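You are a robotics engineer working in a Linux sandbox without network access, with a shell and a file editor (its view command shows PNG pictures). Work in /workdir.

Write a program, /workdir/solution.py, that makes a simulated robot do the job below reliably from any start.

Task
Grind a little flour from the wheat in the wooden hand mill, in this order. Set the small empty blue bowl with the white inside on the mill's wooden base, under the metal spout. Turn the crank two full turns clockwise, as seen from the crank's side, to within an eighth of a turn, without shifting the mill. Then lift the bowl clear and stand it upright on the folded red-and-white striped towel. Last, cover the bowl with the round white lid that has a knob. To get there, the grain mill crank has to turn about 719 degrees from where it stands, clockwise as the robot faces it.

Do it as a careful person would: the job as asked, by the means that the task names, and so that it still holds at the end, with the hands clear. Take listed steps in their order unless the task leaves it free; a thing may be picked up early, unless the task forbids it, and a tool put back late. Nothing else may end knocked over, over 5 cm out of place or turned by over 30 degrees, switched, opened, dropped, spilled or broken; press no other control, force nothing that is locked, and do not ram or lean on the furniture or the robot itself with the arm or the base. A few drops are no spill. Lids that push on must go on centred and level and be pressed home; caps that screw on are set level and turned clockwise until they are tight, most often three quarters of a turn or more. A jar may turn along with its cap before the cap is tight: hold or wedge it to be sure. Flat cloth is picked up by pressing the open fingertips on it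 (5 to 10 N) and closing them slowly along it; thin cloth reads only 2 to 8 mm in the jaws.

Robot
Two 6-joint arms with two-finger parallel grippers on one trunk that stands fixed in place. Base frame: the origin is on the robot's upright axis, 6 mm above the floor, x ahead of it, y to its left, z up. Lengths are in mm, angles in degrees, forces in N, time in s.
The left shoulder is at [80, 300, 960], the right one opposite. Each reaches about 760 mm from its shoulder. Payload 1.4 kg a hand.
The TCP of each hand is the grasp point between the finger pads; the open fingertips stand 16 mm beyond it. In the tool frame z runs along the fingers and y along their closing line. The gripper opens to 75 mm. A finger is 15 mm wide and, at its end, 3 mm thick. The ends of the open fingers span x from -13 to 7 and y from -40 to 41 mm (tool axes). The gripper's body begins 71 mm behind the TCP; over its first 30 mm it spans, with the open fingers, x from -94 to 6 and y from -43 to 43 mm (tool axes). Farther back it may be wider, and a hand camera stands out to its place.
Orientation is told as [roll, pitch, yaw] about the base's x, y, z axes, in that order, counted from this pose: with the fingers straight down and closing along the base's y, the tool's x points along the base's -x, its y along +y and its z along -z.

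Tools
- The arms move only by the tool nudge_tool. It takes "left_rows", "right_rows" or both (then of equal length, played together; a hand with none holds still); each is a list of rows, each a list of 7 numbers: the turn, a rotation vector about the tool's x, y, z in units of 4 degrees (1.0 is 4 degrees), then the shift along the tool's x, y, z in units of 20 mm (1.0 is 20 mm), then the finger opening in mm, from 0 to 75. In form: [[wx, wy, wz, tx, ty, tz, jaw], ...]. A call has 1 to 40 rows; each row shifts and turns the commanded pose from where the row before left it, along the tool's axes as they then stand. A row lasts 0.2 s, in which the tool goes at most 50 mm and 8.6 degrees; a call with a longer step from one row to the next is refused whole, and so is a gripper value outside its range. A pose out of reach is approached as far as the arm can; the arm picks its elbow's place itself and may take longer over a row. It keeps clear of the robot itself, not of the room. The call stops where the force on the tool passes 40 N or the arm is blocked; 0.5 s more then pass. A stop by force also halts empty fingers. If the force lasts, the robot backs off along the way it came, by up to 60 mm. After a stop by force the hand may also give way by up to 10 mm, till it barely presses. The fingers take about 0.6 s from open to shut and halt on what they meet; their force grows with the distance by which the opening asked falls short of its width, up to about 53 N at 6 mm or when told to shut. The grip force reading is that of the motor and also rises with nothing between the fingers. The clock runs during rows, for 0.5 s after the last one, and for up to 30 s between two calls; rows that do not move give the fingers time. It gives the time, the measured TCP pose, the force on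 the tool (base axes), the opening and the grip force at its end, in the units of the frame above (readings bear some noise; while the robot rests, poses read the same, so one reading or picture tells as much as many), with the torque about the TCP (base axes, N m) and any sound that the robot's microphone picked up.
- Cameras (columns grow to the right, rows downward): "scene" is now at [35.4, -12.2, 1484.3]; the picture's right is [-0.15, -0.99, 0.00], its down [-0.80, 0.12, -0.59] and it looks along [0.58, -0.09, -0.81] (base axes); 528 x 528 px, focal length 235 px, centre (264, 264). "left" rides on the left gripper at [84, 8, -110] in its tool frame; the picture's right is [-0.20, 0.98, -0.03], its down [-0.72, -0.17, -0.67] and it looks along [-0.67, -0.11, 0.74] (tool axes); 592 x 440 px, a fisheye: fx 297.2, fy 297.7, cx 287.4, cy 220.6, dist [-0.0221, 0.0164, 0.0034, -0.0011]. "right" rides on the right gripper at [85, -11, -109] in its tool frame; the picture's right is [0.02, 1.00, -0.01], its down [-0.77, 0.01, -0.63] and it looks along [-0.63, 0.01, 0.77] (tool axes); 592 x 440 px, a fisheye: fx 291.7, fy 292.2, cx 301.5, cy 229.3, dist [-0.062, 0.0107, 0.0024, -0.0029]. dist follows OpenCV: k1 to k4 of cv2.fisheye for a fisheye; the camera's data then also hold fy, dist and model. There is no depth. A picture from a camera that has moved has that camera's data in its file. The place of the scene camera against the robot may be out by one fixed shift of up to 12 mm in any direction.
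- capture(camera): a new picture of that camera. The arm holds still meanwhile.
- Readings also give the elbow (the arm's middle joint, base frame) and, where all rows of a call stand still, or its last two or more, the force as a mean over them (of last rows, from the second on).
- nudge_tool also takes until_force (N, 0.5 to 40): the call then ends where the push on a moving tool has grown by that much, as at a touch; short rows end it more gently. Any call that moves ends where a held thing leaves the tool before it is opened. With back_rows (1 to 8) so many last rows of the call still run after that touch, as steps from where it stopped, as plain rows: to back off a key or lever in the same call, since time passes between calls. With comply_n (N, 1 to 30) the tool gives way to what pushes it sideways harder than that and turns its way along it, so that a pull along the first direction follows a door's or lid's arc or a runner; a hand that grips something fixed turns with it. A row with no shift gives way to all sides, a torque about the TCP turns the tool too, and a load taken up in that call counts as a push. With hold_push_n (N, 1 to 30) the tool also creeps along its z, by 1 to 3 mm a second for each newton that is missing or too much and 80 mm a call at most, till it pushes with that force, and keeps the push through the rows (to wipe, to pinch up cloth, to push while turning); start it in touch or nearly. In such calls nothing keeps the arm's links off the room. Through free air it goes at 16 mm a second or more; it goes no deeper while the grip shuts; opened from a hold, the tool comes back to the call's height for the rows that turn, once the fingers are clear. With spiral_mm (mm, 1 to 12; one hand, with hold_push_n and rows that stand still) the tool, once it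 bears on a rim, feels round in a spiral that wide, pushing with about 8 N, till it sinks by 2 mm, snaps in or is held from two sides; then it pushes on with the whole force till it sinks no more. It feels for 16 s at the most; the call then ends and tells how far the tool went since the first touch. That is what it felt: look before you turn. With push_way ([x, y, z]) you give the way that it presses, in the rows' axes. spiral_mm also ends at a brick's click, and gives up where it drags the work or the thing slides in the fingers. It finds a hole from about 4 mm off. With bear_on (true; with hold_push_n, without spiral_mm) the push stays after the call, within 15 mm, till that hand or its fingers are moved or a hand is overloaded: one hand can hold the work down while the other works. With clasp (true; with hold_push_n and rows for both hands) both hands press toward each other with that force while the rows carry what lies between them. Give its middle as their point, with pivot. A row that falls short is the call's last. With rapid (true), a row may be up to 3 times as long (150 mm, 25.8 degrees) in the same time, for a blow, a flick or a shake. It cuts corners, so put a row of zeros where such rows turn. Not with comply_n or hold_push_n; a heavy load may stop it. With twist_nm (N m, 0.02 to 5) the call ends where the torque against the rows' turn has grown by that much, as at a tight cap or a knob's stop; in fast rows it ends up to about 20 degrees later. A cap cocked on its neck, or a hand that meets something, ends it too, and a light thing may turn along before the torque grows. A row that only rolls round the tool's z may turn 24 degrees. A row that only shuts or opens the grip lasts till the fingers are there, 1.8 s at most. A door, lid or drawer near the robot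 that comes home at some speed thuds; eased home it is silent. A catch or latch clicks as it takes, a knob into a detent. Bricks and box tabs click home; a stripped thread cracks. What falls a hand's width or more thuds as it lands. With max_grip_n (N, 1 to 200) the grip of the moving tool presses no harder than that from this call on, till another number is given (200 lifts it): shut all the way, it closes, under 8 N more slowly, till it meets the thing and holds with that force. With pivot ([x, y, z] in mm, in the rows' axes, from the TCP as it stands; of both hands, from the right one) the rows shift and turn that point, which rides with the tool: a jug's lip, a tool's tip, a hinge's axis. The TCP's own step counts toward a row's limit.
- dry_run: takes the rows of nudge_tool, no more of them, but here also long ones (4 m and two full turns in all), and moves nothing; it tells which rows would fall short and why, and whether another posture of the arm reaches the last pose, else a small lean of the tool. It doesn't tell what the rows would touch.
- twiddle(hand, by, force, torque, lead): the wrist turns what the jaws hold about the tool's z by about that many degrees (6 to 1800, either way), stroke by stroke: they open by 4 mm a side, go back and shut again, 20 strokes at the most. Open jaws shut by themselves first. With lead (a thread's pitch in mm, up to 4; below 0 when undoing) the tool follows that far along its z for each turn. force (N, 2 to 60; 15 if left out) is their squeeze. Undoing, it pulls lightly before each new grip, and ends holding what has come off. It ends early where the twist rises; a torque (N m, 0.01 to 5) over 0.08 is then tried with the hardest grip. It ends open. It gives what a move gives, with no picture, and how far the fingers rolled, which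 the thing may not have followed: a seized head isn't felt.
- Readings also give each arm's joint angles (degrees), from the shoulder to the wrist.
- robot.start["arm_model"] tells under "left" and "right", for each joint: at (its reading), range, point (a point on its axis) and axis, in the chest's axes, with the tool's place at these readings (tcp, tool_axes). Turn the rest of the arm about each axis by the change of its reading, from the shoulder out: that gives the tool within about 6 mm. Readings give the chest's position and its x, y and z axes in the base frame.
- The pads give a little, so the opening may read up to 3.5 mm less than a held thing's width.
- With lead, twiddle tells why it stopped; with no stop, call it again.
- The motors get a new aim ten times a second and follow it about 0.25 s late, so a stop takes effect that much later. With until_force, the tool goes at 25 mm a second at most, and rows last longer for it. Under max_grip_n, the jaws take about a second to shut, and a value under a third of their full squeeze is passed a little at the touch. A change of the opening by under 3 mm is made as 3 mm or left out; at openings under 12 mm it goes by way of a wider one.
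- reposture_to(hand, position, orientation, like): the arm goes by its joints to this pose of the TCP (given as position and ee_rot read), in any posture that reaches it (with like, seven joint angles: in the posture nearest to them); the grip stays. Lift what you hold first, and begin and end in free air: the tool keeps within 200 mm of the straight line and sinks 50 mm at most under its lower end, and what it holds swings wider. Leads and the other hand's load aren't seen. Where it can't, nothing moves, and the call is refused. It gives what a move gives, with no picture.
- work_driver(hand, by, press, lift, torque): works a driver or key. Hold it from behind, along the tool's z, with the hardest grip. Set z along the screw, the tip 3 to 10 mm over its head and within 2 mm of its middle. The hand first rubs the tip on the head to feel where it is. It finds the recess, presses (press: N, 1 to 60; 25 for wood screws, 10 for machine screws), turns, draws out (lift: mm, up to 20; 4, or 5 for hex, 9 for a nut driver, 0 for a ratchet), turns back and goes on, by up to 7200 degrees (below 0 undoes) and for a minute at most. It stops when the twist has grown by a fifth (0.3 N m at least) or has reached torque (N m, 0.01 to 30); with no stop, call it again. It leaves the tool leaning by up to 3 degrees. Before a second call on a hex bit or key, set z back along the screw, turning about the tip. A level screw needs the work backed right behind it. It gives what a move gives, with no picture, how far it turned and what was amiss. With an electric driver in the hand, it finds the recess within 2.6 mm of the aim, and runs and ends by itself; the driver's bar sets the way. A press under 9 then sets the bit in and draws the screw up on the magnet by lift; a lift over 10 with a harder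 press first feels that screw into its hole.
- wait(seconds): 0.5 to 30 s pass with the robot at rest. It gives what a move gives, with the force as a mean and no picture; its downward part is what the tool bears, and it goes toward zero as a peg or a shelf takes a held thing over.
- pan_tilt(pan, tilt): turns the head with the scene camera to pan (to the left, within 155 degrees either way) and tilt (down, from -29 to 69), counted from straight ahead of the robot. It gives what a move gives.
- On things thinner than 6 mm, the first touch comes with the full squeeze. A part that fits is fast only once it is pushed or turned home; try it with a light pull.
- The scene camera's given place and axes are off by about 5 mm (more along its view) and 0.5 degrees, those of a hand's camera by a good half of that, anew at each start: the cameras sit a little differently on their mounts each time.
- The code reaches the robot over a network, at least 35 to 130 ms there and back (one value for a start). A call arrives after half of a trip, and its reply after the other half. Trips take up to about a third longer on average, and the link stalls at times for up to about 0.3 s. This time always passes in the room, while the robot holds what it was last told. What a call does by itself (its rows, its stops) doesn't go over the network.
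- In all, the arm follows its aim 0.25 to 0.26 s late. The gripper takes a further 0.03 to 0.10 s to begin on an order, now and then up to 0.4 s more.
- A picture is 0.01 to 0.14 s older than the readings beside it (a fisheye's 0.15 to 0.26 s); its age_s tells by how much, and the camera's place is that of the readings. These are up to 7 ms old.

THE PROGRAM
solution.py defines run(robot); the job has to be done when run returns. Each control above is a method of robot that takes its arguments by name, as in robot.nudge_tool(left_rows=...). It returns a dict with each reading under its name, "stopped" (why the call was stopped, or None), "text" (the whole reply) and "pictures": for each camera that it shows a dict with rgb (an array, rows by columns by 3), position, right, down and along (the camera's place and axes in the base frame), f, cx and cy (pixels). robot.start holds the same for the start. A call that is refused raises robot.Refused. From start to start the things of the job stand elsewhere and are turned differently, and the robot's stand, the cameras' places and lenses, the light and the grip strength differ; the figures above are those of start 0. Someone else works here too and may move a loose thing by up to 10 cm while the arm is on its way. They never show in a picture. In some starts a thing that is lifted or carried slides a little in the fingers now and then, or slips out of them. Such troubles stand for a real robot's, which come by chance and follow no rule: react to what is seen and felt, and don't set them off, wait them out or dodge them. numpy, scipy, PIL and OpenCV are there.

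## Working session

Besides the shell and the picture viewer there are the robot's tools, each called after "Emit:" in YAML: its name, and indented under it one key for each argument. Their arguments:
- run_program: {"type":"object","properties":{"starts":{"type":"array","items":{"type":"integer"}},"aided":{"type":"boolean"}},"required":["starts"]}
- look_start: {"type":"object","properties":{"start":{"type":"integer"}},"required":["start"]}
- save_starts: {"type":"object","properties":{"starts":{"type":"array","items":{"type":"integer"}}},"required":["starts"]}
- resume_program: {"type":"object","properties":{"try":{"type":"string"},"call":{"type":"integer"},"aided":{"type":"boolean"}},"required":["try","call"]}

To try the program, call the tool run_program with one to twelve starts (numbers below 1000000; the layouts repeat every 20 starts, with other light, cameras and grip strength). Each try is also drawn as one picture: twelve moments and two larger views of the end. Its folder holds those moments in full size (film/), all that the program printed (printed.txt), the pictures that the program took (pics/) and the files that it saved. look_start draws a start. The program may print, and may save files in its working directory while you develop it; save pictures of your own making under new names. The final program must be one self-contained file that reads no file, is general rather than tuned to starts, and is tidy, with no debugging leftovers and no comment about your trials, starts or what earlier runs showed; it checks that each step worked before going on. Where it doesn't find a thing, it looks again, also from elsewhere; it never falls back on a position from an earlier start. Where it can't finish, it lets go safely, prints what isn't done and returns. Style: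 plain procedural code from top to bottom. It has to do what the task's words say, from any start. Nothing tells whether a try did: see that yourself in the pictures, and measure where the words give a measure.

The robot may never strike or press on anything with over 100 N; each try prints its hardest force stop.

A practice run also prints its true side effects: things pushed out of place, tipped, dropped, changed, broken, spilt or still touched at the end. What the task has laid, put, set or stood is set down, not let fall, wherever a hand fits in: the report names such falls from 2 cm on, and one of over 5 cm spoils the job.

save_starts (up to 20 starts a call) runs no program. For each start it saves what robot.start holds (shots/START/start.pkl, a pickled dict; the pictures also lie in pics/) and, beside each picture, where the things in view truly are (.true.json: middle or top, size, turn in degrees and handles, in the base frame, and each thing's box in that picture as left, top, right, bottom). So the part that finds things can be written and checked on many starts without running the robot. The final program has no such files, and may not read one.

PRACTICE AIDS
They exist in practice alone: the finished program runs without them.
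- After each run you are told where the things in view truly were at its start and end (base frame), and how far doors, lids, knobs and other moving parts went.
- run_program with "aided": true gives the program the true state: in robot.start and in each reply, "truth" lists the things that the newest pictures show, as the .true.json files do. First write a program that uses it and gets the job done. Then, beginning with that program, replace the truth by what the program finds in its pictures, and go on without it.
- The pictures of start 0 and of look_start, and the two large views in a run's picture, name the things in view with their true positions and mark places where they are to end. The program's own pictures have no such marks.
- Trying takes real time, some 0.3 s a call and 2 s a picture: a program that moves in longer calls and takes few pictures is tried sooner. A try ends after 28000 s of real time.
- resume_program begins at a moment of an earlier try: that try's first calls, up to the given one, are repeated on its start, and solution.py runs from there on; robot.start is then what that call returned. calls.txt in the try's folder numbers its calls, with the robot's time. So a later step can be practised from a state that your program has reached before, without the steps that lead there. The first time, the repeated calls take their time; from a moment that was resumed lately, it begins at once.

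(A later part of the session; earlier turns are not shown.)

```bash
cd /workdir && wc -l src/*.py && cat src/a_head.py src/b_see.py
```

```text
  205 src/a_head.py
  231 src/b2_find.py
   80 src/b_see.py
  215 src/c_move.py
  290 src/d_steps.py
 1021 total
"""Grinds flour in the hand mill, then stands the bowl on the towel and covers it.

Lengths are in mm and angles in degrees. A pose is a pair (position, axes). The things
are described at a nominal size; the size of this workplace is measured on the mill.
"""
from itertools import product
from types import SimpleNamespace

import cv2
import numpy as np
from scipy.linalg import block_diag
from scipy.spatial.transform import Rotation

UP = np.array([0.0, 0.0, 1.0])
FLAT = np.array([1.0, 1.0, 0.0])
FINGERS_DOWN = np.diag([-1.0, 1.0, -1.0])

# The arms. Joints: swing, shoulder, elbow, wrist pitch, wrist yaw, roll.
ARM_BASE = {"left": np.array([60.0, 300.0, 960.0]), "right": np.array([60.0, -300.0, 960.0])}
SHOULDER_OUT, UPPER_ARM, FOREARM, ELBOW_BEND, WRIST_LINK = 20.0, 264.0, 252.2, 13.76, 74.0
WRIST_TO_TCP = np.array([43.9, 0.0, 166.4])
JOINT_LOW = np.array([-140.0, -87.0, 24.0, -87.0, -87.0, -110.0])
JOINT_HIGH = np.array([140.0, 117.0, 174.0, 87.0, 87.0, 110.0])
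MODEL_DOUBT = [8, 8, 8, 1, 1, 1, 2, 2, 2]  # of an arm's base (x, y, z) and of its joint readings

# Balls (x, y, z, radius) in the tool frame that cover one shut finger and the hand's body.
FINGER_BALLS = np.array([[-8, 1, 12, 5], [3, 1, 12, 5], [-22, 4, -10, 7], [0, 4, -10, 7],
                         [-40, 10, -35, 12], [-5, 10, -35, 12],
                         [-75, 14, -58, 15], [-40, 14, -58, 15], [-6, 14, -58, 15]], float)
BODY_BALLS = np.array([[-75, -28, -85, 20], [-75, 28, -85, 20], [-12, -28, -85, 20],
                       [-12, 28, -85, 20], [-44, 0, -115, 33], [-44, 0, -160, 35],
                       [35, 0, -116, 10]], float)

# How a part stands out from what lies around it, as weights on the change of L, a and b.
WOOD, BLACK, BROWN = (0.01, 0.05, 0.06), (-0.05, 0.0, -0.06), (-0.02, 0.08, 0.0)
RED, BLUE, WHITE, PLAIN = (0.0, 0.07, 0.0), (0.0, 0.03, -0.1), (0.06, 0.0, 0.03), (0.0, 0.0, 0.0)

# The things, as convex parts: (colour, origin, axes, core, profile). A part's section is the
# rectangle of half sizes 'core' grown by a radius; its profile lists (height, radius) along its z.
# The mill's frame lies on the counter below the spout, x along the axle and away from the crank.
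# The crank's frame lies on the axle, with the handle's middle on its -y axis.
STANDING = np.eye(3)
LYING = Rotation.from_euler("y", -90, degrees=True).as_matrix()
SLOPING = Rotation.from_euler("x", 69, degrees=True).as_matrix()
PARTS = {
    "mill": [(WOOD, (0, -60, 0), STANDING, (45.7, 85.9), [(0, 39), (5, 44.7), (18.4, 44.7), (23.4, 41)]),
             (None, (0, -120, 0), STANDING, (36, 26), [(23, 28), (40, 19), (113, 19)]),
             (BLACK, (0, -120, 0), STANDING, (43.2, 28.6), [(113.1, 21), (120, 21)]),
             (WOOD, (0, -120, 0), STANDING, (43.2, 28.6), [(120, 21), (183.5, 21)]),
             (BLACK, (0, -120, 0), STANDING, (43.2, 28.6), [(183.5, 21), (190.6, 21)]),
             (WOOD, (0, -120, 0), STANDING, (43.2, 28.6), [(190.6, 21), (197.7, 21)]),
             (WOOD, (0, -105, 0), STANDING, (0, 0), [(200, 22), (260.6, 60.5)]),
             (BLACK, (0, -120, 149), LYING, (0, 0), [(64, 23.7), (65.7, 23.7)]),
             (PLAIN, (0, -10.7, 128.6), SLOPING, (16.3, 7.4), [(0, 0.5), (66, 0.5)])],
    "crank": [(BROWN, (0, -75, 0), LYING, (0, 0), [(-37, 6.6), (-14, 12.2), (4, 13), (18, 12.6), (28, 7.4)]),
              (BLACK, (0, -37.5, 0), LYING, (0, 37.5), [(-44.5, 8.2), (-39.3, 8.2)])],
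    "towel": [(RED, (0, 0, 0), STANDING, (74.2, 68), [(3.8, 6), (9.3, 6), (11.5, 4.6)])],
    "bowl": [(BLUE, (0, 0, 0), STANDING, (0, 0), [(0, 29), (20, 48.3), (30, 52.4), (40, 55.5), (50, 58)]),
             (WHITE, (0, 0, 0), STANDING, (0, 0), [(50, 54.5)])],
    "lid": [(WHITE, (0, 0, 0), STANDING, (0, 0), [(5.7, 67.4), (10.8, 67.4), (19.4, 20)]),
            (WHITE, (0, 0, 0), STANDING, (0, 0), [(10.8, 67.4), (19.4, 20)]),
            (PLAIN, (0, 0, 0), STANDING, (0, 0), [(0, 60.7), (5.7, 60.7)]),
            (PLAIN, (0, 0, 0), STANDING, (0, 0), [(25.4, 7.7), (35.7, 15.6)]),
            (PLAIN, (0, 0, 0), STANDING, (0, 0), [(35.7, 15.6), (44, 12.5)])],
}
COUNTER_HEIGHT, FLOOR = 916.0, -6.0
CRANK_CENTRE, CRANK_RADIUS = (-122.0, -120.0, 149.0), 75.0
BOWL_WALL, BOWL_FLARE, KNOB_HEIGHT = 53.0, 13.0, 35.0

# The supports: how high a load stands on each, and how far from its middle it may stand.
TOP = {"mill": 24.5, "towel": 10.0, "bowl": 50.0}
LEEWAY = {"mill": 16.0, "towel": 22.0, "bowl": 9.5}

# The grips: opening beforehand, force, the widths that tell of a hold, and places in the tool frame.
OPENING = {"bowl": 42.0, "lid": 66.0, "crank": 64.0}
SQUEEZE = {"bowl": 35.0, "lid": 35.0, "crank": 12.0}
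GRIP_WIDTH = {"bowl": (1.2, 14.0), "lid": (18.0, 40.0), "crank": (17.0, 37.0)}
KNOB_IN_HAND, HANDLE_IN_HAND = np.array([-4.0, 0.0, 2.0]), np.array([-8.0, 0.0, -2.0])

# Where the hand stops to look, from afar and from near by, as (back, aside, up): on its way
# to grip a thing (None), or to set it on a support.
STAND_OFFS = {None: [(60, 0, 95), (15, 0, 50)], "mill": [(40, 50, 28), (0, 10, 20)],
              "towel": [(70, 0, 38), (35, 0, 28)], "bowl": [(35, 0, 55), (0, 0, 30)]}
RETREAT = (30, 0, 62)


# ---------------------------------------------------------------- geometry

def turn(axis, angle):
    """Rotation matrices about a coordinate axis."""
    vector = np.multiply.outer(angle, np.eye(3)["xyz".index(axis)])
    return Rotation.from_rotvec(vector, degrees=True).as_matrix()


def rotation(vector):
    return Rotation.from_rotvec(vector, degrees=True).as_matrix()


def rotation_vector(axes):
    return Rotation.from_matrix(axes).as_rotvec(degrees=True)


def length(vectors):
    return np.linalg.norm(vectors, axis=-1)


def unit(vectors):
    return vectors / (length(vectors)[..., None] + 1e-9)


def lean_of(axes):
    """How far the z axis leans from the upright."""
    return np.degrees(np.arccos(np.clip(axes[..., 2, 2], -1, 1)))


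def compose(frame, pose):
    """A pose that is given in a frame, in the base frame."""
    return frame[0] + frame[1] @ pose[0], frame[1] @ pose[1]


def relative(frame, pose):
    """A pose as seen from a frame."""
    return (pose[0] - frame[0]) @ frame[1], frame[1].T @ pose[1]


def point_of(job, name, local):
    """Where a point of a thing's nominal shape lies in the base frame."""
    position, axes = job.things[name]
    return position + job.scale * np.asarray(local, float) @ axes.T


def set_crank(job, angle):
    """Notes the crank's angle, counted clockwise from where it points away from the spout."""
    job.crank = angle
    job.things["crank"] = (point_of(job, "mill", CRANK_CENTRE),
                           job.things["mill"][1] @ turn("x", angle))


def crank_angle(job, handle):
    """The angle, nearest to the noted one, at which the crank points toward a handle position."""
    _, y, z = (handle - point_of(job, "mill", CRANK_CENTRE)) @ job.things["mill"][1]
    return job.crank + (np.degrees(np.arctan2(-z, -y)) - job.crank + 180) % 360 - 180


def distance_to(job, names, points):
    """How far points lie outside the named things; negative within one."""
    least = np.full(points.shape[:-1], np.inf)
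    for name in names:
        position, axes = job.things[name]
        nominal = (points - position) @ axes / job.scale
        for _, origin, part_axes, core, profile in PARTS[name]:
            x, y, z = np.moveaxis((nominal - origin) @ part_axes, -1, 0)
            x, y = np.abs(x) - core[0], np.abs(y) - core[1]
            heights, radii = np.transpose(profile)
            side = corner_distance(x, y) - np.interp(z, heights, radii)
            end = np.maximum(heights[0] - z, z - heights[-1])
            least = np.minimum(least, corner_distance(side, end))
    return job.scale * least


def corner_distance(first, second):
    """The signed distance from a square corner, given those from its two faces."""
    return (np.hypot(np.maximum(first, 0), np.maximum(second, 0))
            + np.minimum(np.maximum(first, second), 0))


def forward(base, joints):
    """TCP positions, tool axes, and the shoulder, elbow and two wrist points."""
    q = np.atleast_2d(joints)
    swing = turn("z", q[:, 0])
    pitch = q[:, 1:4].sum(axis=1)
    points = [base + SHOULDER_OUT * swing[:, :, 0]]
    for link, angle in ((UPPER_ARM, q[:, 1]), (FOREARM, q[:, 1] + q[:, 2] - ELBOW_BEND),
                        (WRIST_LINK, pitch)):
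        angle = np.radians(angle)[:, None]
        points.append(points[-1] + link * (swing[:, :, 0] * np.sin(angle) + UP * np.cos(angle)))
    axes = swing @ turn("y", pitch - 180) @ turn("x", -q[:, 4]) @ FINGERS_DOWN @ turn("z", q[:, 5])
    return points[-1] + axes @ WRIST_TO_TCP, axes, points


def inverse(base, position, axes):
    """Joint angles for tool poses; out of reach, the elbow comes out beyond its limit."""
    position = np.atleast_2d(position)
    axes = np.broadcast_to(axes, (len(position), 3, 3))
    wrist = position - axes @ WRIST_TO_TCP - base
    swing = np.arctan2(wrist[:, 1], wrist[:, 0])
    local = turn("z", -np.degrees(swing)) @ axes
    pitch = np.arctan2(local[:, 0, 2], local[:, 2, 2]) % (2 * np.pi)
    yaw = np.arcsin(np.clip(-local[:, 1, 2], -1, 1))
    roll = np.arctan2(local[:, 1, 0], local[:, 1, 1])
    out = length(wrist * FLAT) - SHOULDER_OUT - WRIST_LINK * np.sin(pitch)
    high = wrist[:, 2] - WRIST_LINK * np.cos(pitch)
    cosine = (out ** 2 + high ** 2 - UPPER_ARM ** 2 - FOREARM ** 2) / (2 * UPPER_ARM * FOREARM)
    bend = np.arccos(np.clip(cosine, -1, 1))
    shoulder = np.arctan2(out, high) - np.arctan2(FOREARM * np.sin(bend),
                                                  UPPER_ARM + FOREARM * np.cos(bend))
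    elbow = bend + np.radians(ELBOW_BEND)
    return np.degrees(np.stack([swing, shoulder, elbow, pitch - shoulder - elbow, yaw, roll], -1))


def slack(joints):
    """How far the joints stay from their nearest limit."""
    return np.minimum(joints - JOINT_LOW, JOINT_HIGH - joints).min(axis=-1)


# ---------------------------------------------------------------- cameras

def project(view, points):
    """Pixel coordinates of points in the base frame."""
    x, y, z = np.moveaxis((points - view.eye) @ view.axes, -1, 0)
    if view.dist is None:
        gain = 1 / np.maximum(z, 1e-3)
    else:
        off_axis = np.hypot(x, y) + 1e-9
        angle = np.arctan2(off_axis, z)
        gain = angle * np.polyval(view.dist, np.minimum(angle, 1.4) ** 2) / off_axis
    return view.centre + view.focal * np.stack([x * gain, y * gain], axis=-1)


def sample(image, pixels):
    """Values of an image at rows of pixels; zero outside it."""
    return cv2.remap(image, pixels.astype(np.float32), None, cv2.INTER_LINEAR)


def blurred(image, width):
    return cv2.GaussianBlur(image, (0, 0), width)


def view_of(picture, covers=()):
    """A picture's camera, colours and edges; 'clear' is zero where convex covers hide the room."""
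    axes = np.column_stack([picture["right"], picture["down"], picture["along"]])
    view = SimpleNamespace(
        eye=np.array(picture["position"], float), axes=Rotation.from_matrix(axes).as_matrix(),
        focal=np.array([picture["f"], picture.get("fy", picture["f"])]),
        centre=np.array([picture["cx"], picture["cy"]]) - 0.5, dist=None,
        lab=cv2.cvtColor(picture["rgb"].astype(np.float32) / 255, cv2.COLOR_RGB2Lab),
        clear=np.ones(picture["rgb"].shape[:2], np.float32))
    if picture.get("model") == "fisheye":
        view.dist = [*picture["dist"][::-1], 1.0]
        rows, columns = np.indices(view.clear.shape)
        view.clear[np.hypot(columns - view.centre[0], rows - view.centre[1]) > view.focal[0]] = 0
    for corners in covers:
        hull = cv2.convexHull(project(view, corners).clip(-2000, 2000).astype(np.int32))
        cv2.fillConvexPoly(view.clear, hull, 0)
        cv2.polylines(view.clear, [hull], True, 0, 9)
    view.edges = edge_field(view)
    return view


def edge_field(view):
    """For each pixel, an edge's doubled direction, weighted by how it stands out locally."""
    colours = blurred(view.lab * np.float32([1, K.chroma, K.chroma]), K.pre)
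    across, down = (cv2.Scharr(colours, -1, *order, scale=1 / 32) for order in ((1, 0), (0, 1)))
    doubled = ((down - 1j * across) ** 2).sum(axis=2)
    strength = np.sqrt(np.abs(doubled)) + 1e-3
    field = view.clear * doubled / strength / (K.own * strength + (1 - K.own) * blurred(strength, 3) + K.c)
    return np.dstack([field.real, field.imag]).astype(np.float32)


def focus(view, blur):
    """Sets by about how many pixels a line may miss an edge and still agree with it."""
    view.blur = float(blur)
    view.soft_edges = ((blurred(view.edges, blur) - blurred(view.edges, 2 * blur + 4))
                       * K.we * (1 + K.gain * view.blur))
    view.soft_colours = np.dstack([blurred(view.lab, blur), view.clear])


def scene_view(job):
    return view_of(job.robot.capture(camera="scene")["pictures"]["scene"])


def hand_view(job, arm):
    """A view of the hand's camera, without the parts of the picture that the gripper hides."""
    job.reply = job.robot.wait(seconds=0.5)
    picture = job.robot.capture(camera=arm.name)["pictures"][arm.name]
    position, axes = read = read_pose(job, arm)
    half = job.reply[arm.name + "_width"] / 2
    sections = ((17, (-13, 8), (-1, 4)), (-50, (-90, 12), (-1, 29)), (-66, (-90, 12), (-1, 29)))
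    finger = np.array([[x, half + y, z] for z, xs, ys in sections for x in xs for y in ys])
    body = list(product((-94, 10), (-70, 0, 70), (-58, -95, -150)))
    view = view_of(picture, [position + part @ axes.T for part in (finger, finger * [1, -1, 1], body)])
    view.eye, view.axes = compose(tool_pose(job, arm), relative(read, (view.eye, view.axes)))
    return view
```

```bash
cd /workdir && cat src/b2_find.py src/c_move.py
```

```text
# ---------------------------------------------------------------- matching shapes to pictures

def outline(job, name, eye, spacing=6):
    """Short lines (line, end, xyz) that run round a thing's parts where the eye can see their
    outlines, and for each the colour of its part."""
    around = turn("z", np.arange(5, 360, 10))[:, :, 0]
    lines, colours = [], []
    for colour, origin, axes, core, profile in PARTS[name]:
        if colour is None:
            continue
        rings = [around * radius + np.sign(around) * [*core, 0] + height * UP
                 for height, radius in profile]
        rays = point_of(job, name, origin + np.vstack(rings) @ axes.T) - eye
        sight = rays.mean(axis=0)
        right = np.cross(sight, UP)
        plane = rays @ np.transpose([right, np.cross(unit(sight), right)]) / (rays @ sight)[:, None]
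        hull = cv2.convexHull(plane.astype(np.float32), returnPoints=False)
        corners = rays[np.append(hull, hull[0])]
        way = length(sight) * np.append(0, length(np.diff(unit(corners), axis=0)).cumsum())
        steps = np.linspace(0, way[-1], int(way[-1] / spacing) + 6)
        loop = eye + np.column_stack([np.interp(steps, way, column) for column in corners.T])
        lines += zip(loop[:-1], loop[1:])
        colours += [colour] * (len(loop) - 1)
    lines = np.array(lines)
    between = lines[:, 0] + np.linspace(0.05, 1, 50)[:, None, None] ** 2 * (eye - lines[:, 0])
    in_sight = distance_to(job, job.things, between).min(axis=0) > -0.7
    return lines[in_sight], np.array(colours)[in_sight]


def agreement(view, lines, colours):
    """How well each of the lines (trial, line, end, xyz) lies on an edge of its colour."""
    ends = project(view, lines)
    middle = (ends[:, :, 0] + ends[:, :, 1]) / 2
    x, y = np.moveaxis(unit(ends[:, :, 1] - ends[:, :, 0]), -1, 0)
    edge = sample(view.soft_edges, middle)
    inward = (K.off * view.blur + 0.5) * np.stack([-y, x], axis=-1)
    inside, outside = (sample(view.soft_colours, middle + way) for way in (inward, -inward))
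    contrast = np.einsum("tlc,lc->tl", (inside - outside)[..., :3], colours)
    return (edge[..., 0] * (x * x - y * y) + edge[..., 1] * 2 * x * y
            + inside[..., 3] * outside[..., 3] * contrast / np.hypot(K.sat, contrast))


def displaced(points, pivot, moves):
    """The points after each of the moves: a shift, and a rotation vector about the pivot."""
    turned = (points - pivot).reshape(-1, 3) @ rotation(-moves[:, 3:])
    return (turned + pivot + moves[:, None, :3]).reshape(len(moves), *points.shape)


def fit(job, view, names, shifts, turns=(0, 0, 0), about=None):
    """Moves the named things together to where their outlines lie on the picture's edges.

    They may be off by about shifts along the base's axes, and by turns about the axes of the
    pose 'about' or of the first of them. Gives the mean agreement of the outlines in the picture.
    """
    pivot, frame = about or job.things[names[0]]
    freedom = block_diag(np.diag(shifts), np.diag(turns) @ frame.T)
    doubt = np.hypot(max(shifts), 1.5 * max(turns)) / length(job.things[names[0]][0] - view.eye)
    rounds = [(K.first, np.inf)]
    moved = np.zeros(6)
    for blur in np.geomspace(np.clip(K.coarse * doubt * view.focal[0], 1.5, K.top), K.fine, K.levels):
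        lines, colours = map(np.concatenate, zip(*[outline(job, name, view.eye) for name in names]))
        if len(lines) == 0:
            return 0.0
        ends = project(view, lines)
        shown = sample(view.clear, ends).min(axis=1)
        across = unit(ends[:, 1] - ends[:, 0])[:, ::-1] * [1, -1] * shown[:, None]
        nudged = project(view, displaced(lines[:, 0], pivot, freedom / 10))
        slopes = 10 * ((nudged - ends[:, 0]) * across).sum(axis=2) / blur
        stiffness = slopes @ slopes.T / (shown.sum() + 1)
        focus(view, blur)
        best = np.zeros(6)
        for count, reach in rounds + K.rounds:
            wide = np.isinf(reach)
            scatter = np.linalg.inv(stiffness / reach ** 2 + (1 if wide else K.reg) * np.eye(6))
            trials = job.random.multivariate_normal(best, scatter, count) * freedom.any(axis=1)
            trials[0] = best
            scores = agreement(view, displaced(lines, pivot, trials @ freedom), colours).sum(axis=1)
            order = np.argsort(K.prior * length(moved + trials) ** 2 - scores)
            best = trials[order[:1 if wide else K.elite]].mean(axis=0)
        rounds = []
        moved += best
        way, spin = np.split(best @ freedom, 2)
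        for name in names:
            position, axes = job.things[name]
            job.things[name] = compose((pivot + way, rotation(spin)), (position - pivot, axes))
    return scores.max() / max(shown.sum(), 30)


def recognise(job, view, names, shifts, turns=(0, 0, 0), about=None):
    """Fits things, more widely while they agree poorly. If they aren't there, nothing changes."""
    known = job.things
    best, best_things = 0.38, known
    for widening in (1, 1.5, 2.2):
        job.things = dict(known)
        quality = fit(job, view, names, *widening * np.array([shifts, turns]), about)
        if quality > best:
            best, best_things = quality, job.things
        if best > 0.55:
            break
    job.things = best_things
    return best_things is not known


# ---------------------------------------------------------------- finding things

# A disc (centre, radius) on top of each thing, by whose colours it is told from the others.
PATCH = {"mill": ((0, -105, 262), 45), "towel": ((0, 0, 14), 55),
         "bowl": ((0, 0, 49), 45), "lid": ((0, 0, 13), 55)}


def looks_right(job, view, name, moves=np.zeros((1, 6)), leeway=1.0):
    """Whether a thing's top has its colours in the picture, after each of the moves."""
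    centre, radius = PATCH[name]
    spiral = turn("z", 137.5 * np.arange(60))[:, :, 0] * np.sqrt(np.arange(60) / 60)[:, None]
    spots = point_of(job, name, centre + radius / leeway * spiral)
    colours = sample(view.lab, project(view, displaced(spots, job.things[name][0], moves)))
    (light, red, yellow), spread = colours.mean(axis=1).T, colours.std(axis=1).T
    if name == "mill":
        return (yellow > 5) & (red > -5)
    if name == "towel":
        return (red > 10) & (yellow < 1.4 * red) & (spread[0] > 8) & (spread[1] > 5)
    white = (light > 50) & (np.hypot(red, yellow) < 16) & (spread[2] < 6 * leeway)
    return white & (spread[0] > 4) if name == "lid" else white


def search(job, view, name, heights):
    """The likeliest poses of a thing anywhere on the counter, with its foot at one of the heights."""
    headings = {"mill": range(-30, 61, 15), "towel": range(-90, 90, 15)}.get(name, [0])
    far, bearing = np.transpose(list(product(range(330, 1100, 14), np.arange(-90, 70, 1.2))))
    swings = turn("z", bearing)
    focus(view, 3)
    hits = []
    for height, heading in product(heights, headings):
        below_eye = view.eye * FLAT + height * UP
        job.things[name] = ahead, axes = below_eye + [650, 0, 0], turn("z", heading)
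        moves = np.hstack([below_eye + far[:, None] * swings[:, :, 0] - ahead, bearing[:, None] * UP])
        moves = moves[looks_right(job, view, name, moves, 1.3)]
        if len(moves):
            lines, colours = outline(SimpleNamespace(things={name: (ahead, axes)}, scale=job.scale),
                                     name, view.eye, 14)
            scores = agreement(view, displaced(lines, ahead, moves), colours).mean(axis=1)
            hits += [(scores[k], ahead + moves[k, :3], turn("z", heading + moves[k, 5]))
                     for k in np.argsort(-scores)[:80]]
    hits.sort(key=lambda hit: -hit[0])
    poses = []
    while hits and len(poses) < 5:
        poses.append(hits[0][1:])
        hits = [hit for hit in hits if length(hit[1] - poses[-1][0]) > 40]
    return poses


def rest(job, view, name):
    """Slides a thing along its line of sight until it stands on whatever lies beneath it."""
    position, axes = job.things[name]
    supports = {"bowl": ["mill", "towel"], "lid": ["bowl", "mill", "towel"]}.get(name, [])
    for support in [*filter(job.things.get, supports), None]:
        height = job.counter if support is None else point_of(job, support, TOP[support] * UP)[2]
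        foot = view.eye + (position - view.eye) * (height - view.eye[2]) / (position - view.eye)[2]
        if support is None or distance_to(job, [support], foot - 4 * UP) < 0:
            job.things[name] = foot, axes
            return


def best_of(job, view, name, poses, searched=True):
    """Fits a thing from each of the poses and keeps the best. Gives its agreement."""
    measured = "crank" in job.things
    turns = (0, 0, 6 if name in ("mill", "towel") else 0)
    results = [(0.0, job.things.get(name))]
    for job.things[name] in poses:
        quality = fit(job, view, [name], (10, 10, 4 if measured else 12), turns)
        if measured:
            rest(job, view, name)
            quality = fit(job, view, [name], (3, 3, 0), turns)
        if not searched or looks_right(job, view, name)[0]:
            results.append((quality, job.things[name]))
    quality, job.things[name] = max(results, key=lambda result: result[0])
    return quality


def find(job, view, name):
    """Finds a thing in a scene picture, where it is expected or else anywhere."""
    enough = 0.5 if name == "mill" else 0.8
    known = dict(job.things)
    heights = job.counter + np.array([0, 60] if name == "lid" else [0])
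    if name in known and best_of(job, view, name, [known[name]], searched=False) > enough:
        return True
    if best_of(job, view, name, search(job, view, name, heights)) > enough:
        return True
    job.things = known
    return False


def measure_workplace(job, view):
    """Finds the mill at first sight, and by its apparent size the scale and the counter's height."""
    above_floor = view.eye[2] - FLOOR
    heights = view.eye[2] + COUNTER_HEIGHT - above_floor / np.linspace(0.92, 1.08, 6)
    if best_of(job, view, "mill", search(job, view, "mill", heights)) < 0.5:
        job.things = {}
        return False
    position, axes = job.things["mill"]
    job.scale = above_floor / (COUNTER_HEIGHT + view.eye[2] - position[2])
    job.things["mill"] = view.eye + job.scale * (position - view.eye), axes
    job.counter = job.things["mill"][0][2]
    return True


def see_crank(job, view, doubt):
    """Measures the crank's angle, which may be off by about doubt. False if it isn't seen."""
    set_crank(job, job.crank)
    seen = recognise(job, view, ["crank"], (1, 1, 1), (doubt, 0, 0))
    set_crank(job, crank_angle(job, point_of(job, "crank", [0, -CRANK_RADIUS, 0])))
    return seen


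def find_all(job, view):
    """Finds the things in a scene picture. A bowl that the lid hides keeps its noted place."""
    if not (find(job, view, "mill") if job.things else measure_workplace(job, view)):
        return False
    if not see_crank(job, view, 8):
        see_crank(job, view, 60)
    hidden = all(name in job.things for name in ("bowl", "lid")) and length(
        (job.things["lid"][0] - job.things["bowl"][0]) * FLAT) < 45
    if hidden and find(job, view, "lid") and job.things["lid"][0][2] > job.counter + 40:
        return True
    return all([find(job, view, name) for name in ("bowl", "lid", "towel")])


K = SimpleNamespace(chroma=1.5, pre=0.7, own=0.3, c=1.5, coarse=0.35, top=14, fine=0.9, levels=5, rounds=[(70, .6), (70, .4), (70, .25)], first=1500, prior=1.0, elite=6, reg=3, dog=1.0, gain=0.4, off=1.2, we=0.7, sat=1.5, seen=0.33)



# ---------------------------------------------------------------- where the arms are

def read_pose(job, arm):
    """The pose of a hand as its motors read it."""
    axes = Rotation.from_euler("xyz", job.reply[arm.name + "_ee_rot"], degrees=True).as_matrix()
    return np.array(job.reply[arm.name + "_position"], float), axes @ FINGERS_DOWN


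def posture(job, arm):
    """An arm's joint angles, corrected by what its camera has shown."""
    return inverse(ARM_BASE[arm.name], *read_pose(job, arm))[0] + arm.bias


def tool_pose(job, arm):
    positions, axes, _ = forward(arm.base, posture(job, arm))
    return positions[0], axes[0]


def load_pose(job, arm):
    return compose(tool_pose(job, arm), relative(arm.grasp, (np.zeros(3), STANDING)))


def calibrate(job, arm, position, axes):
    """Changes an arm's model as little as it takes to put the tool where it is seen to be."""
    steps = np.vstack([np.zeros(9), np.diag(MODEL_DOUBT) / 100])
    for _ in range(3):
        positions, frames, _ = forward(arm.base + steps[:, :3], posture(job, arm) + steps[:, 3:])
        misses = np.hstack([position - positions, rotation_vector(axes @ frames.mT)])
        change = misses[0] @ np.linalg.pinv(misses[0] - misses) @ steps
        arm.base, arm.bias = arm.base + change[:3], arm.bias + change[3:]


def look(job, arm, target, doubt):
    """Corrects an arm's grasp, its model and the target's place by the hand's camera.

    The hand may be off by about doubt. False unless load and target are where they should be.
    """
    view, tool = hand_view(job, arm), tool_pose(job, arm)
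    if arm.load:
        job.things[arm.load] = load_pose(job, arm)
        if not recognise(job, view, [arm.load], (4, 4, 4), (5, 5, 5), tool):
            return False
        arm.grasp = relative(job.things[arm.load], tool)
    known = dict(job.things)
    names = [target] + [name for name in known if name not in (target, arm.load)]
    if not recognise(job, view, names, [doubt] * 3, [1.2 if arm.bias.any() else 3] * 3, tool):
        return False
    seen_tool = compose(known[target], relative(job.things[target], tool))
    view.eye, view.axes = compose(seen_tool, relative(tool, (view.eye, view.axes)))
    job.things = known
    if arm.load:
        job.things[arm.load] = compose(seen_tool, relative(tool, known[arm.load]))
    if target == "crank":
        see_crank(job, view, 4)
    elif not recognise(job, view, [target], (4, 4, 2)):
        return False
    calibrate(job, arm, *seen_tool)
    return True


# ---------------------------------------------------------------- keeping clear

def arm_balls(job, arm, joints, jaw):
    """Centres (posture, ball, xyz) and radii of balls that cover the arm, hand and load."""
    position, axes, (shoulder, elbow, wrist, hand_root) = forward(arm.base, joints)
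    finger = FINGER_BALLS + [0, jaw / 2, 0, 0]
    balls = [*finger, *finger * [1, -1, 1, 1], *BODY_BALLS, [*arm.lens, 17]]
    if arm.load and jaw == 0:
        around = turn("z", np.arange(0, 360, 30))[:, :, 0]
        for (height, radius), way in product(PARTS[arm.load][0][-1], around):
            point = job.scale * (radius * way + height * UP)
            balls.append([*(point - arm.grasp[0]) @ arm.grasp[1], 0])
    balls = np.array(balls)
    motor = hand_root - 60 * (axes @ turn("z", -np.atleast_2d(joints)[:, 5]))[:, :, 0]
    links = [(shoulder + 2 * elbow) / 3, elbow, (2 * elbow + wrist) / 3, (elbow + 2 * wrist) / 3,
             wrist, motor]
    centres = np.hstack([position[:, None] + balls[:, :3] @ axes.mT, np.stack(links, axis=1)])
    return centres, np.append(balls[:, 3], [42.0] * len(links))


def clearance(job, arm, joints, jaw, leave_out):
    """For each posture, the least gap to the counter, the things on it and the other hand."""
    centres, radii = arm_balls(job, arm, joints, jaw)
    position, axes = tool_pose(job, job.arms[arm is job.arms[0]])
    gaps = [centres[..., 2] - job.counter, length(centres - position + axes @ [25, 0, 75]) - 105,
            distance_to(job, job.things.keys() - {leave_out}, centres)]
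    return (np.min(gaps, axis=0) - radii).min(axis=1)


def awkwardness(job, arm, positions, axes, name):
    """A cost for each tool pose at a thing; 1000 or more where it is out of reach or collides."""
    joints = inverse(arm.base, positions, axes)
    room = slack(joints - arm.bias)
    gap = clearance(job, arm, joints, OPENING[name], name)
    return (1000.0 * ((room < 0) | (gap < 0)) + 0.025 * np.maximum(18 - room, 0) ** 2
            + 0.08 * np.maximum(14 - gap, 0) ** 2 + (joints[:, 4:] ** 2).sum(axis=1) / 1500)


# ---------------------------------------------------------------- moving

def play(job, arm, path, **options):
    """Sends an arm through postures, one to a row. False if it stopped on the way."""
    positions, axes, _ = forward(ARM_BASE[arm.name], np.vstack([posture(job, arm), path]) - arm.bias)
    turns = rotation_vector(axes[:-1].mT @ axes[1:])
    shifts = np.einsum("nji,nj->ni", axes[:-1], np.diff(positions, axis=0))
    rows = np.column_stack([turns / 4, shifts / 20, np.full(len(turns), arm.jaw)]).round(5).tolist()
    for first in range(0, len(rows), 40):
        options[arm.name + "_rows"] = rows[first:first + 40]
        try:
            job.reply = job.robot.nudge_tool(**options)
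            trouble = job.reply["stopped"]
        except job.robot.Refused as refusal:
            trouble = refusal
        if trouble:
            print(f"The {arm.name} arm stopped: {trouble}")
            return False
    return True


def glide(job, arm, position, axes, step=10):
    """Moves a hand along a straight line, by at most step in a row."""
    start, start_axes = tool_pose(job, arm)
    swing = rotation_vector(start_axes.T @ axes)
    count = int(max(length(position - start) / step, length(swing) / 6)) + 1
    part = np.arange(1, count + 1)[:, None] / count
    return play(job, arm, inverse(arm.base, start + part * (position - start),
                                  start_axes @ rotation(part * swing)))


def shift(job, arm, way, step=10):
    position, axes = tool_pose(job, arm)
    return glide(job, arm, position + way, axes, step)


def trim(job, arm, position, within, times=2):
    """Makes up for the way by which friction leaves the hand short of a position."""
    for _ in range(times):
        short = position - tool_pose(job, arm)[0]
        if length(short) > within and not shift(job, arm, unit(short) * min(length(short), 15)):
            return False
    return length(position - tool_pose(job, arm)[0]) < within + 10


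def set_jaw(job, arm, opening, force=200):
    """Opens or shuts the fingers where the hand stands."""
    arm.jaw = opening
    play(job, arm, [posture(job, arm)] * 3, max_grip_n=force)


def joint_path(arm, corners):
    """Postures, one to a row, along straight lines in joint space."""
    path = []
    for start, end in zip(corners[:-1], corners[1:]):
        positions, axes, _ = forward(arm.base, np.linspace(start, end, 9))
        way = 8 * length(np.diff(positions, axis=0)).max()
        swing = 8 * length(rotation_vector(axes[:-1].mT @ axes[1:])).max()
        count = int(max(way / 22, swing / 6, np.abs(end - start).max() / 6)) + 1
        path.append(np.linspace(start, end, count + 1)[1:])
    return np.vstack(path)


def travel(job, arm, end):
    """Takes an arm to a posture by a way that keeps clear, and keeps its load level."""
    limits = JOINT_LOW + arm.bias, JOINT_HIGH + arm.bias
    start, end = ends = np.vstack([posture(job, arm), np.clip(end, *limits)])
    end_positions, end_axes, _ = forward(arm.base, ends)
    margin = 24 if arm.load else 50
    at_ends = clearance(job, arm, ends, arm.jaw, arm.load) - 2
    ways = []
    for attempt in range(150):
        corners = [start, end]
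        if attempt:
            parts = job.random.uniform([[0], [0.5]], [[0.5], [1]])
            via, via_axes, _ = forward(arm.base, start + parts * (end - start))
            inward = unit((arm.base - via) * FLAT)
            lift, draw, side = job.random.uniform(0, 15 + attempt, (3, 2, 1))
            via += lift * UP + draw * inward + (side - side.mean()) * np.cross(UP, inward)
            corners[1:1] = np.clip(inverse(arm.base, via, via_axes), *limits)
        path = joint_path(arm, corners)
        positions, axes, _ = forward(arm.base, path)
        needed = (at_ends + 0.15 * length(positions[:, None] - end_positions)).min(axis=1)
        gaps = clearance(job, arm, path, arm.jaw, arm.load)
        lack = max(*np.minimum(needed, margin) - gaps, 0)
        if arm.load:
            lean = lean_of(axes @ end_axes[0].T)
            lack += max(lean.max() - lean[-1] - 8, 0)
        ways.append((len(path) + 4 * lack, path))
        if lack == 0:
            break
    return play(job, arm, min(ways, key=lambda way: way[0])[1])


def raise_hands(job):
    """Lifts both hands from beside the counter to above its height, close to the robot."""
    for arm in job.arms:
        position, axes = tool_pose(job, arm)
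        glide(job, arm, arm.base + 215 * unit((position - arm.base) * FLAT) + 75 * UP, axes, 25)


def park(job, arm, sights, rank):
    """Folds an arm up where it hides little of the given points from the scene camera."""
    postures = np.array([[swing, *fold, 0, 0] for swing in range(-45, 46, 15)
                         for fold in ((-45, 120, 60), (-60, 135, 25), (-68, 150, 0))], float)
    centres, radii = arm_balls(job, arm, postures, 75)
    offsets = centres - job.eye
    angles = np.arccos(np.clip(unit(offsets) @ unit(sights - job.eye).T, -1, 1))
    free = np.degrees(angles.min(axis=2) - radii / length(offsets)).min(axis=1)
    outward = np.sign(arm.base[1]) * postures[:, 0]
    merit = (np.minimum(free, 16) - 0.03 * np.abs(outward - 15)
             - np.maximum(50 - clearance(job, arm, postures, 75, None), 0))
    chosen = postures[np.argsort(-merit)[rank]]
    if np.abs(chosen - posture(job, arm)).max() > 8:
        travel(job, arm, chosen)
```

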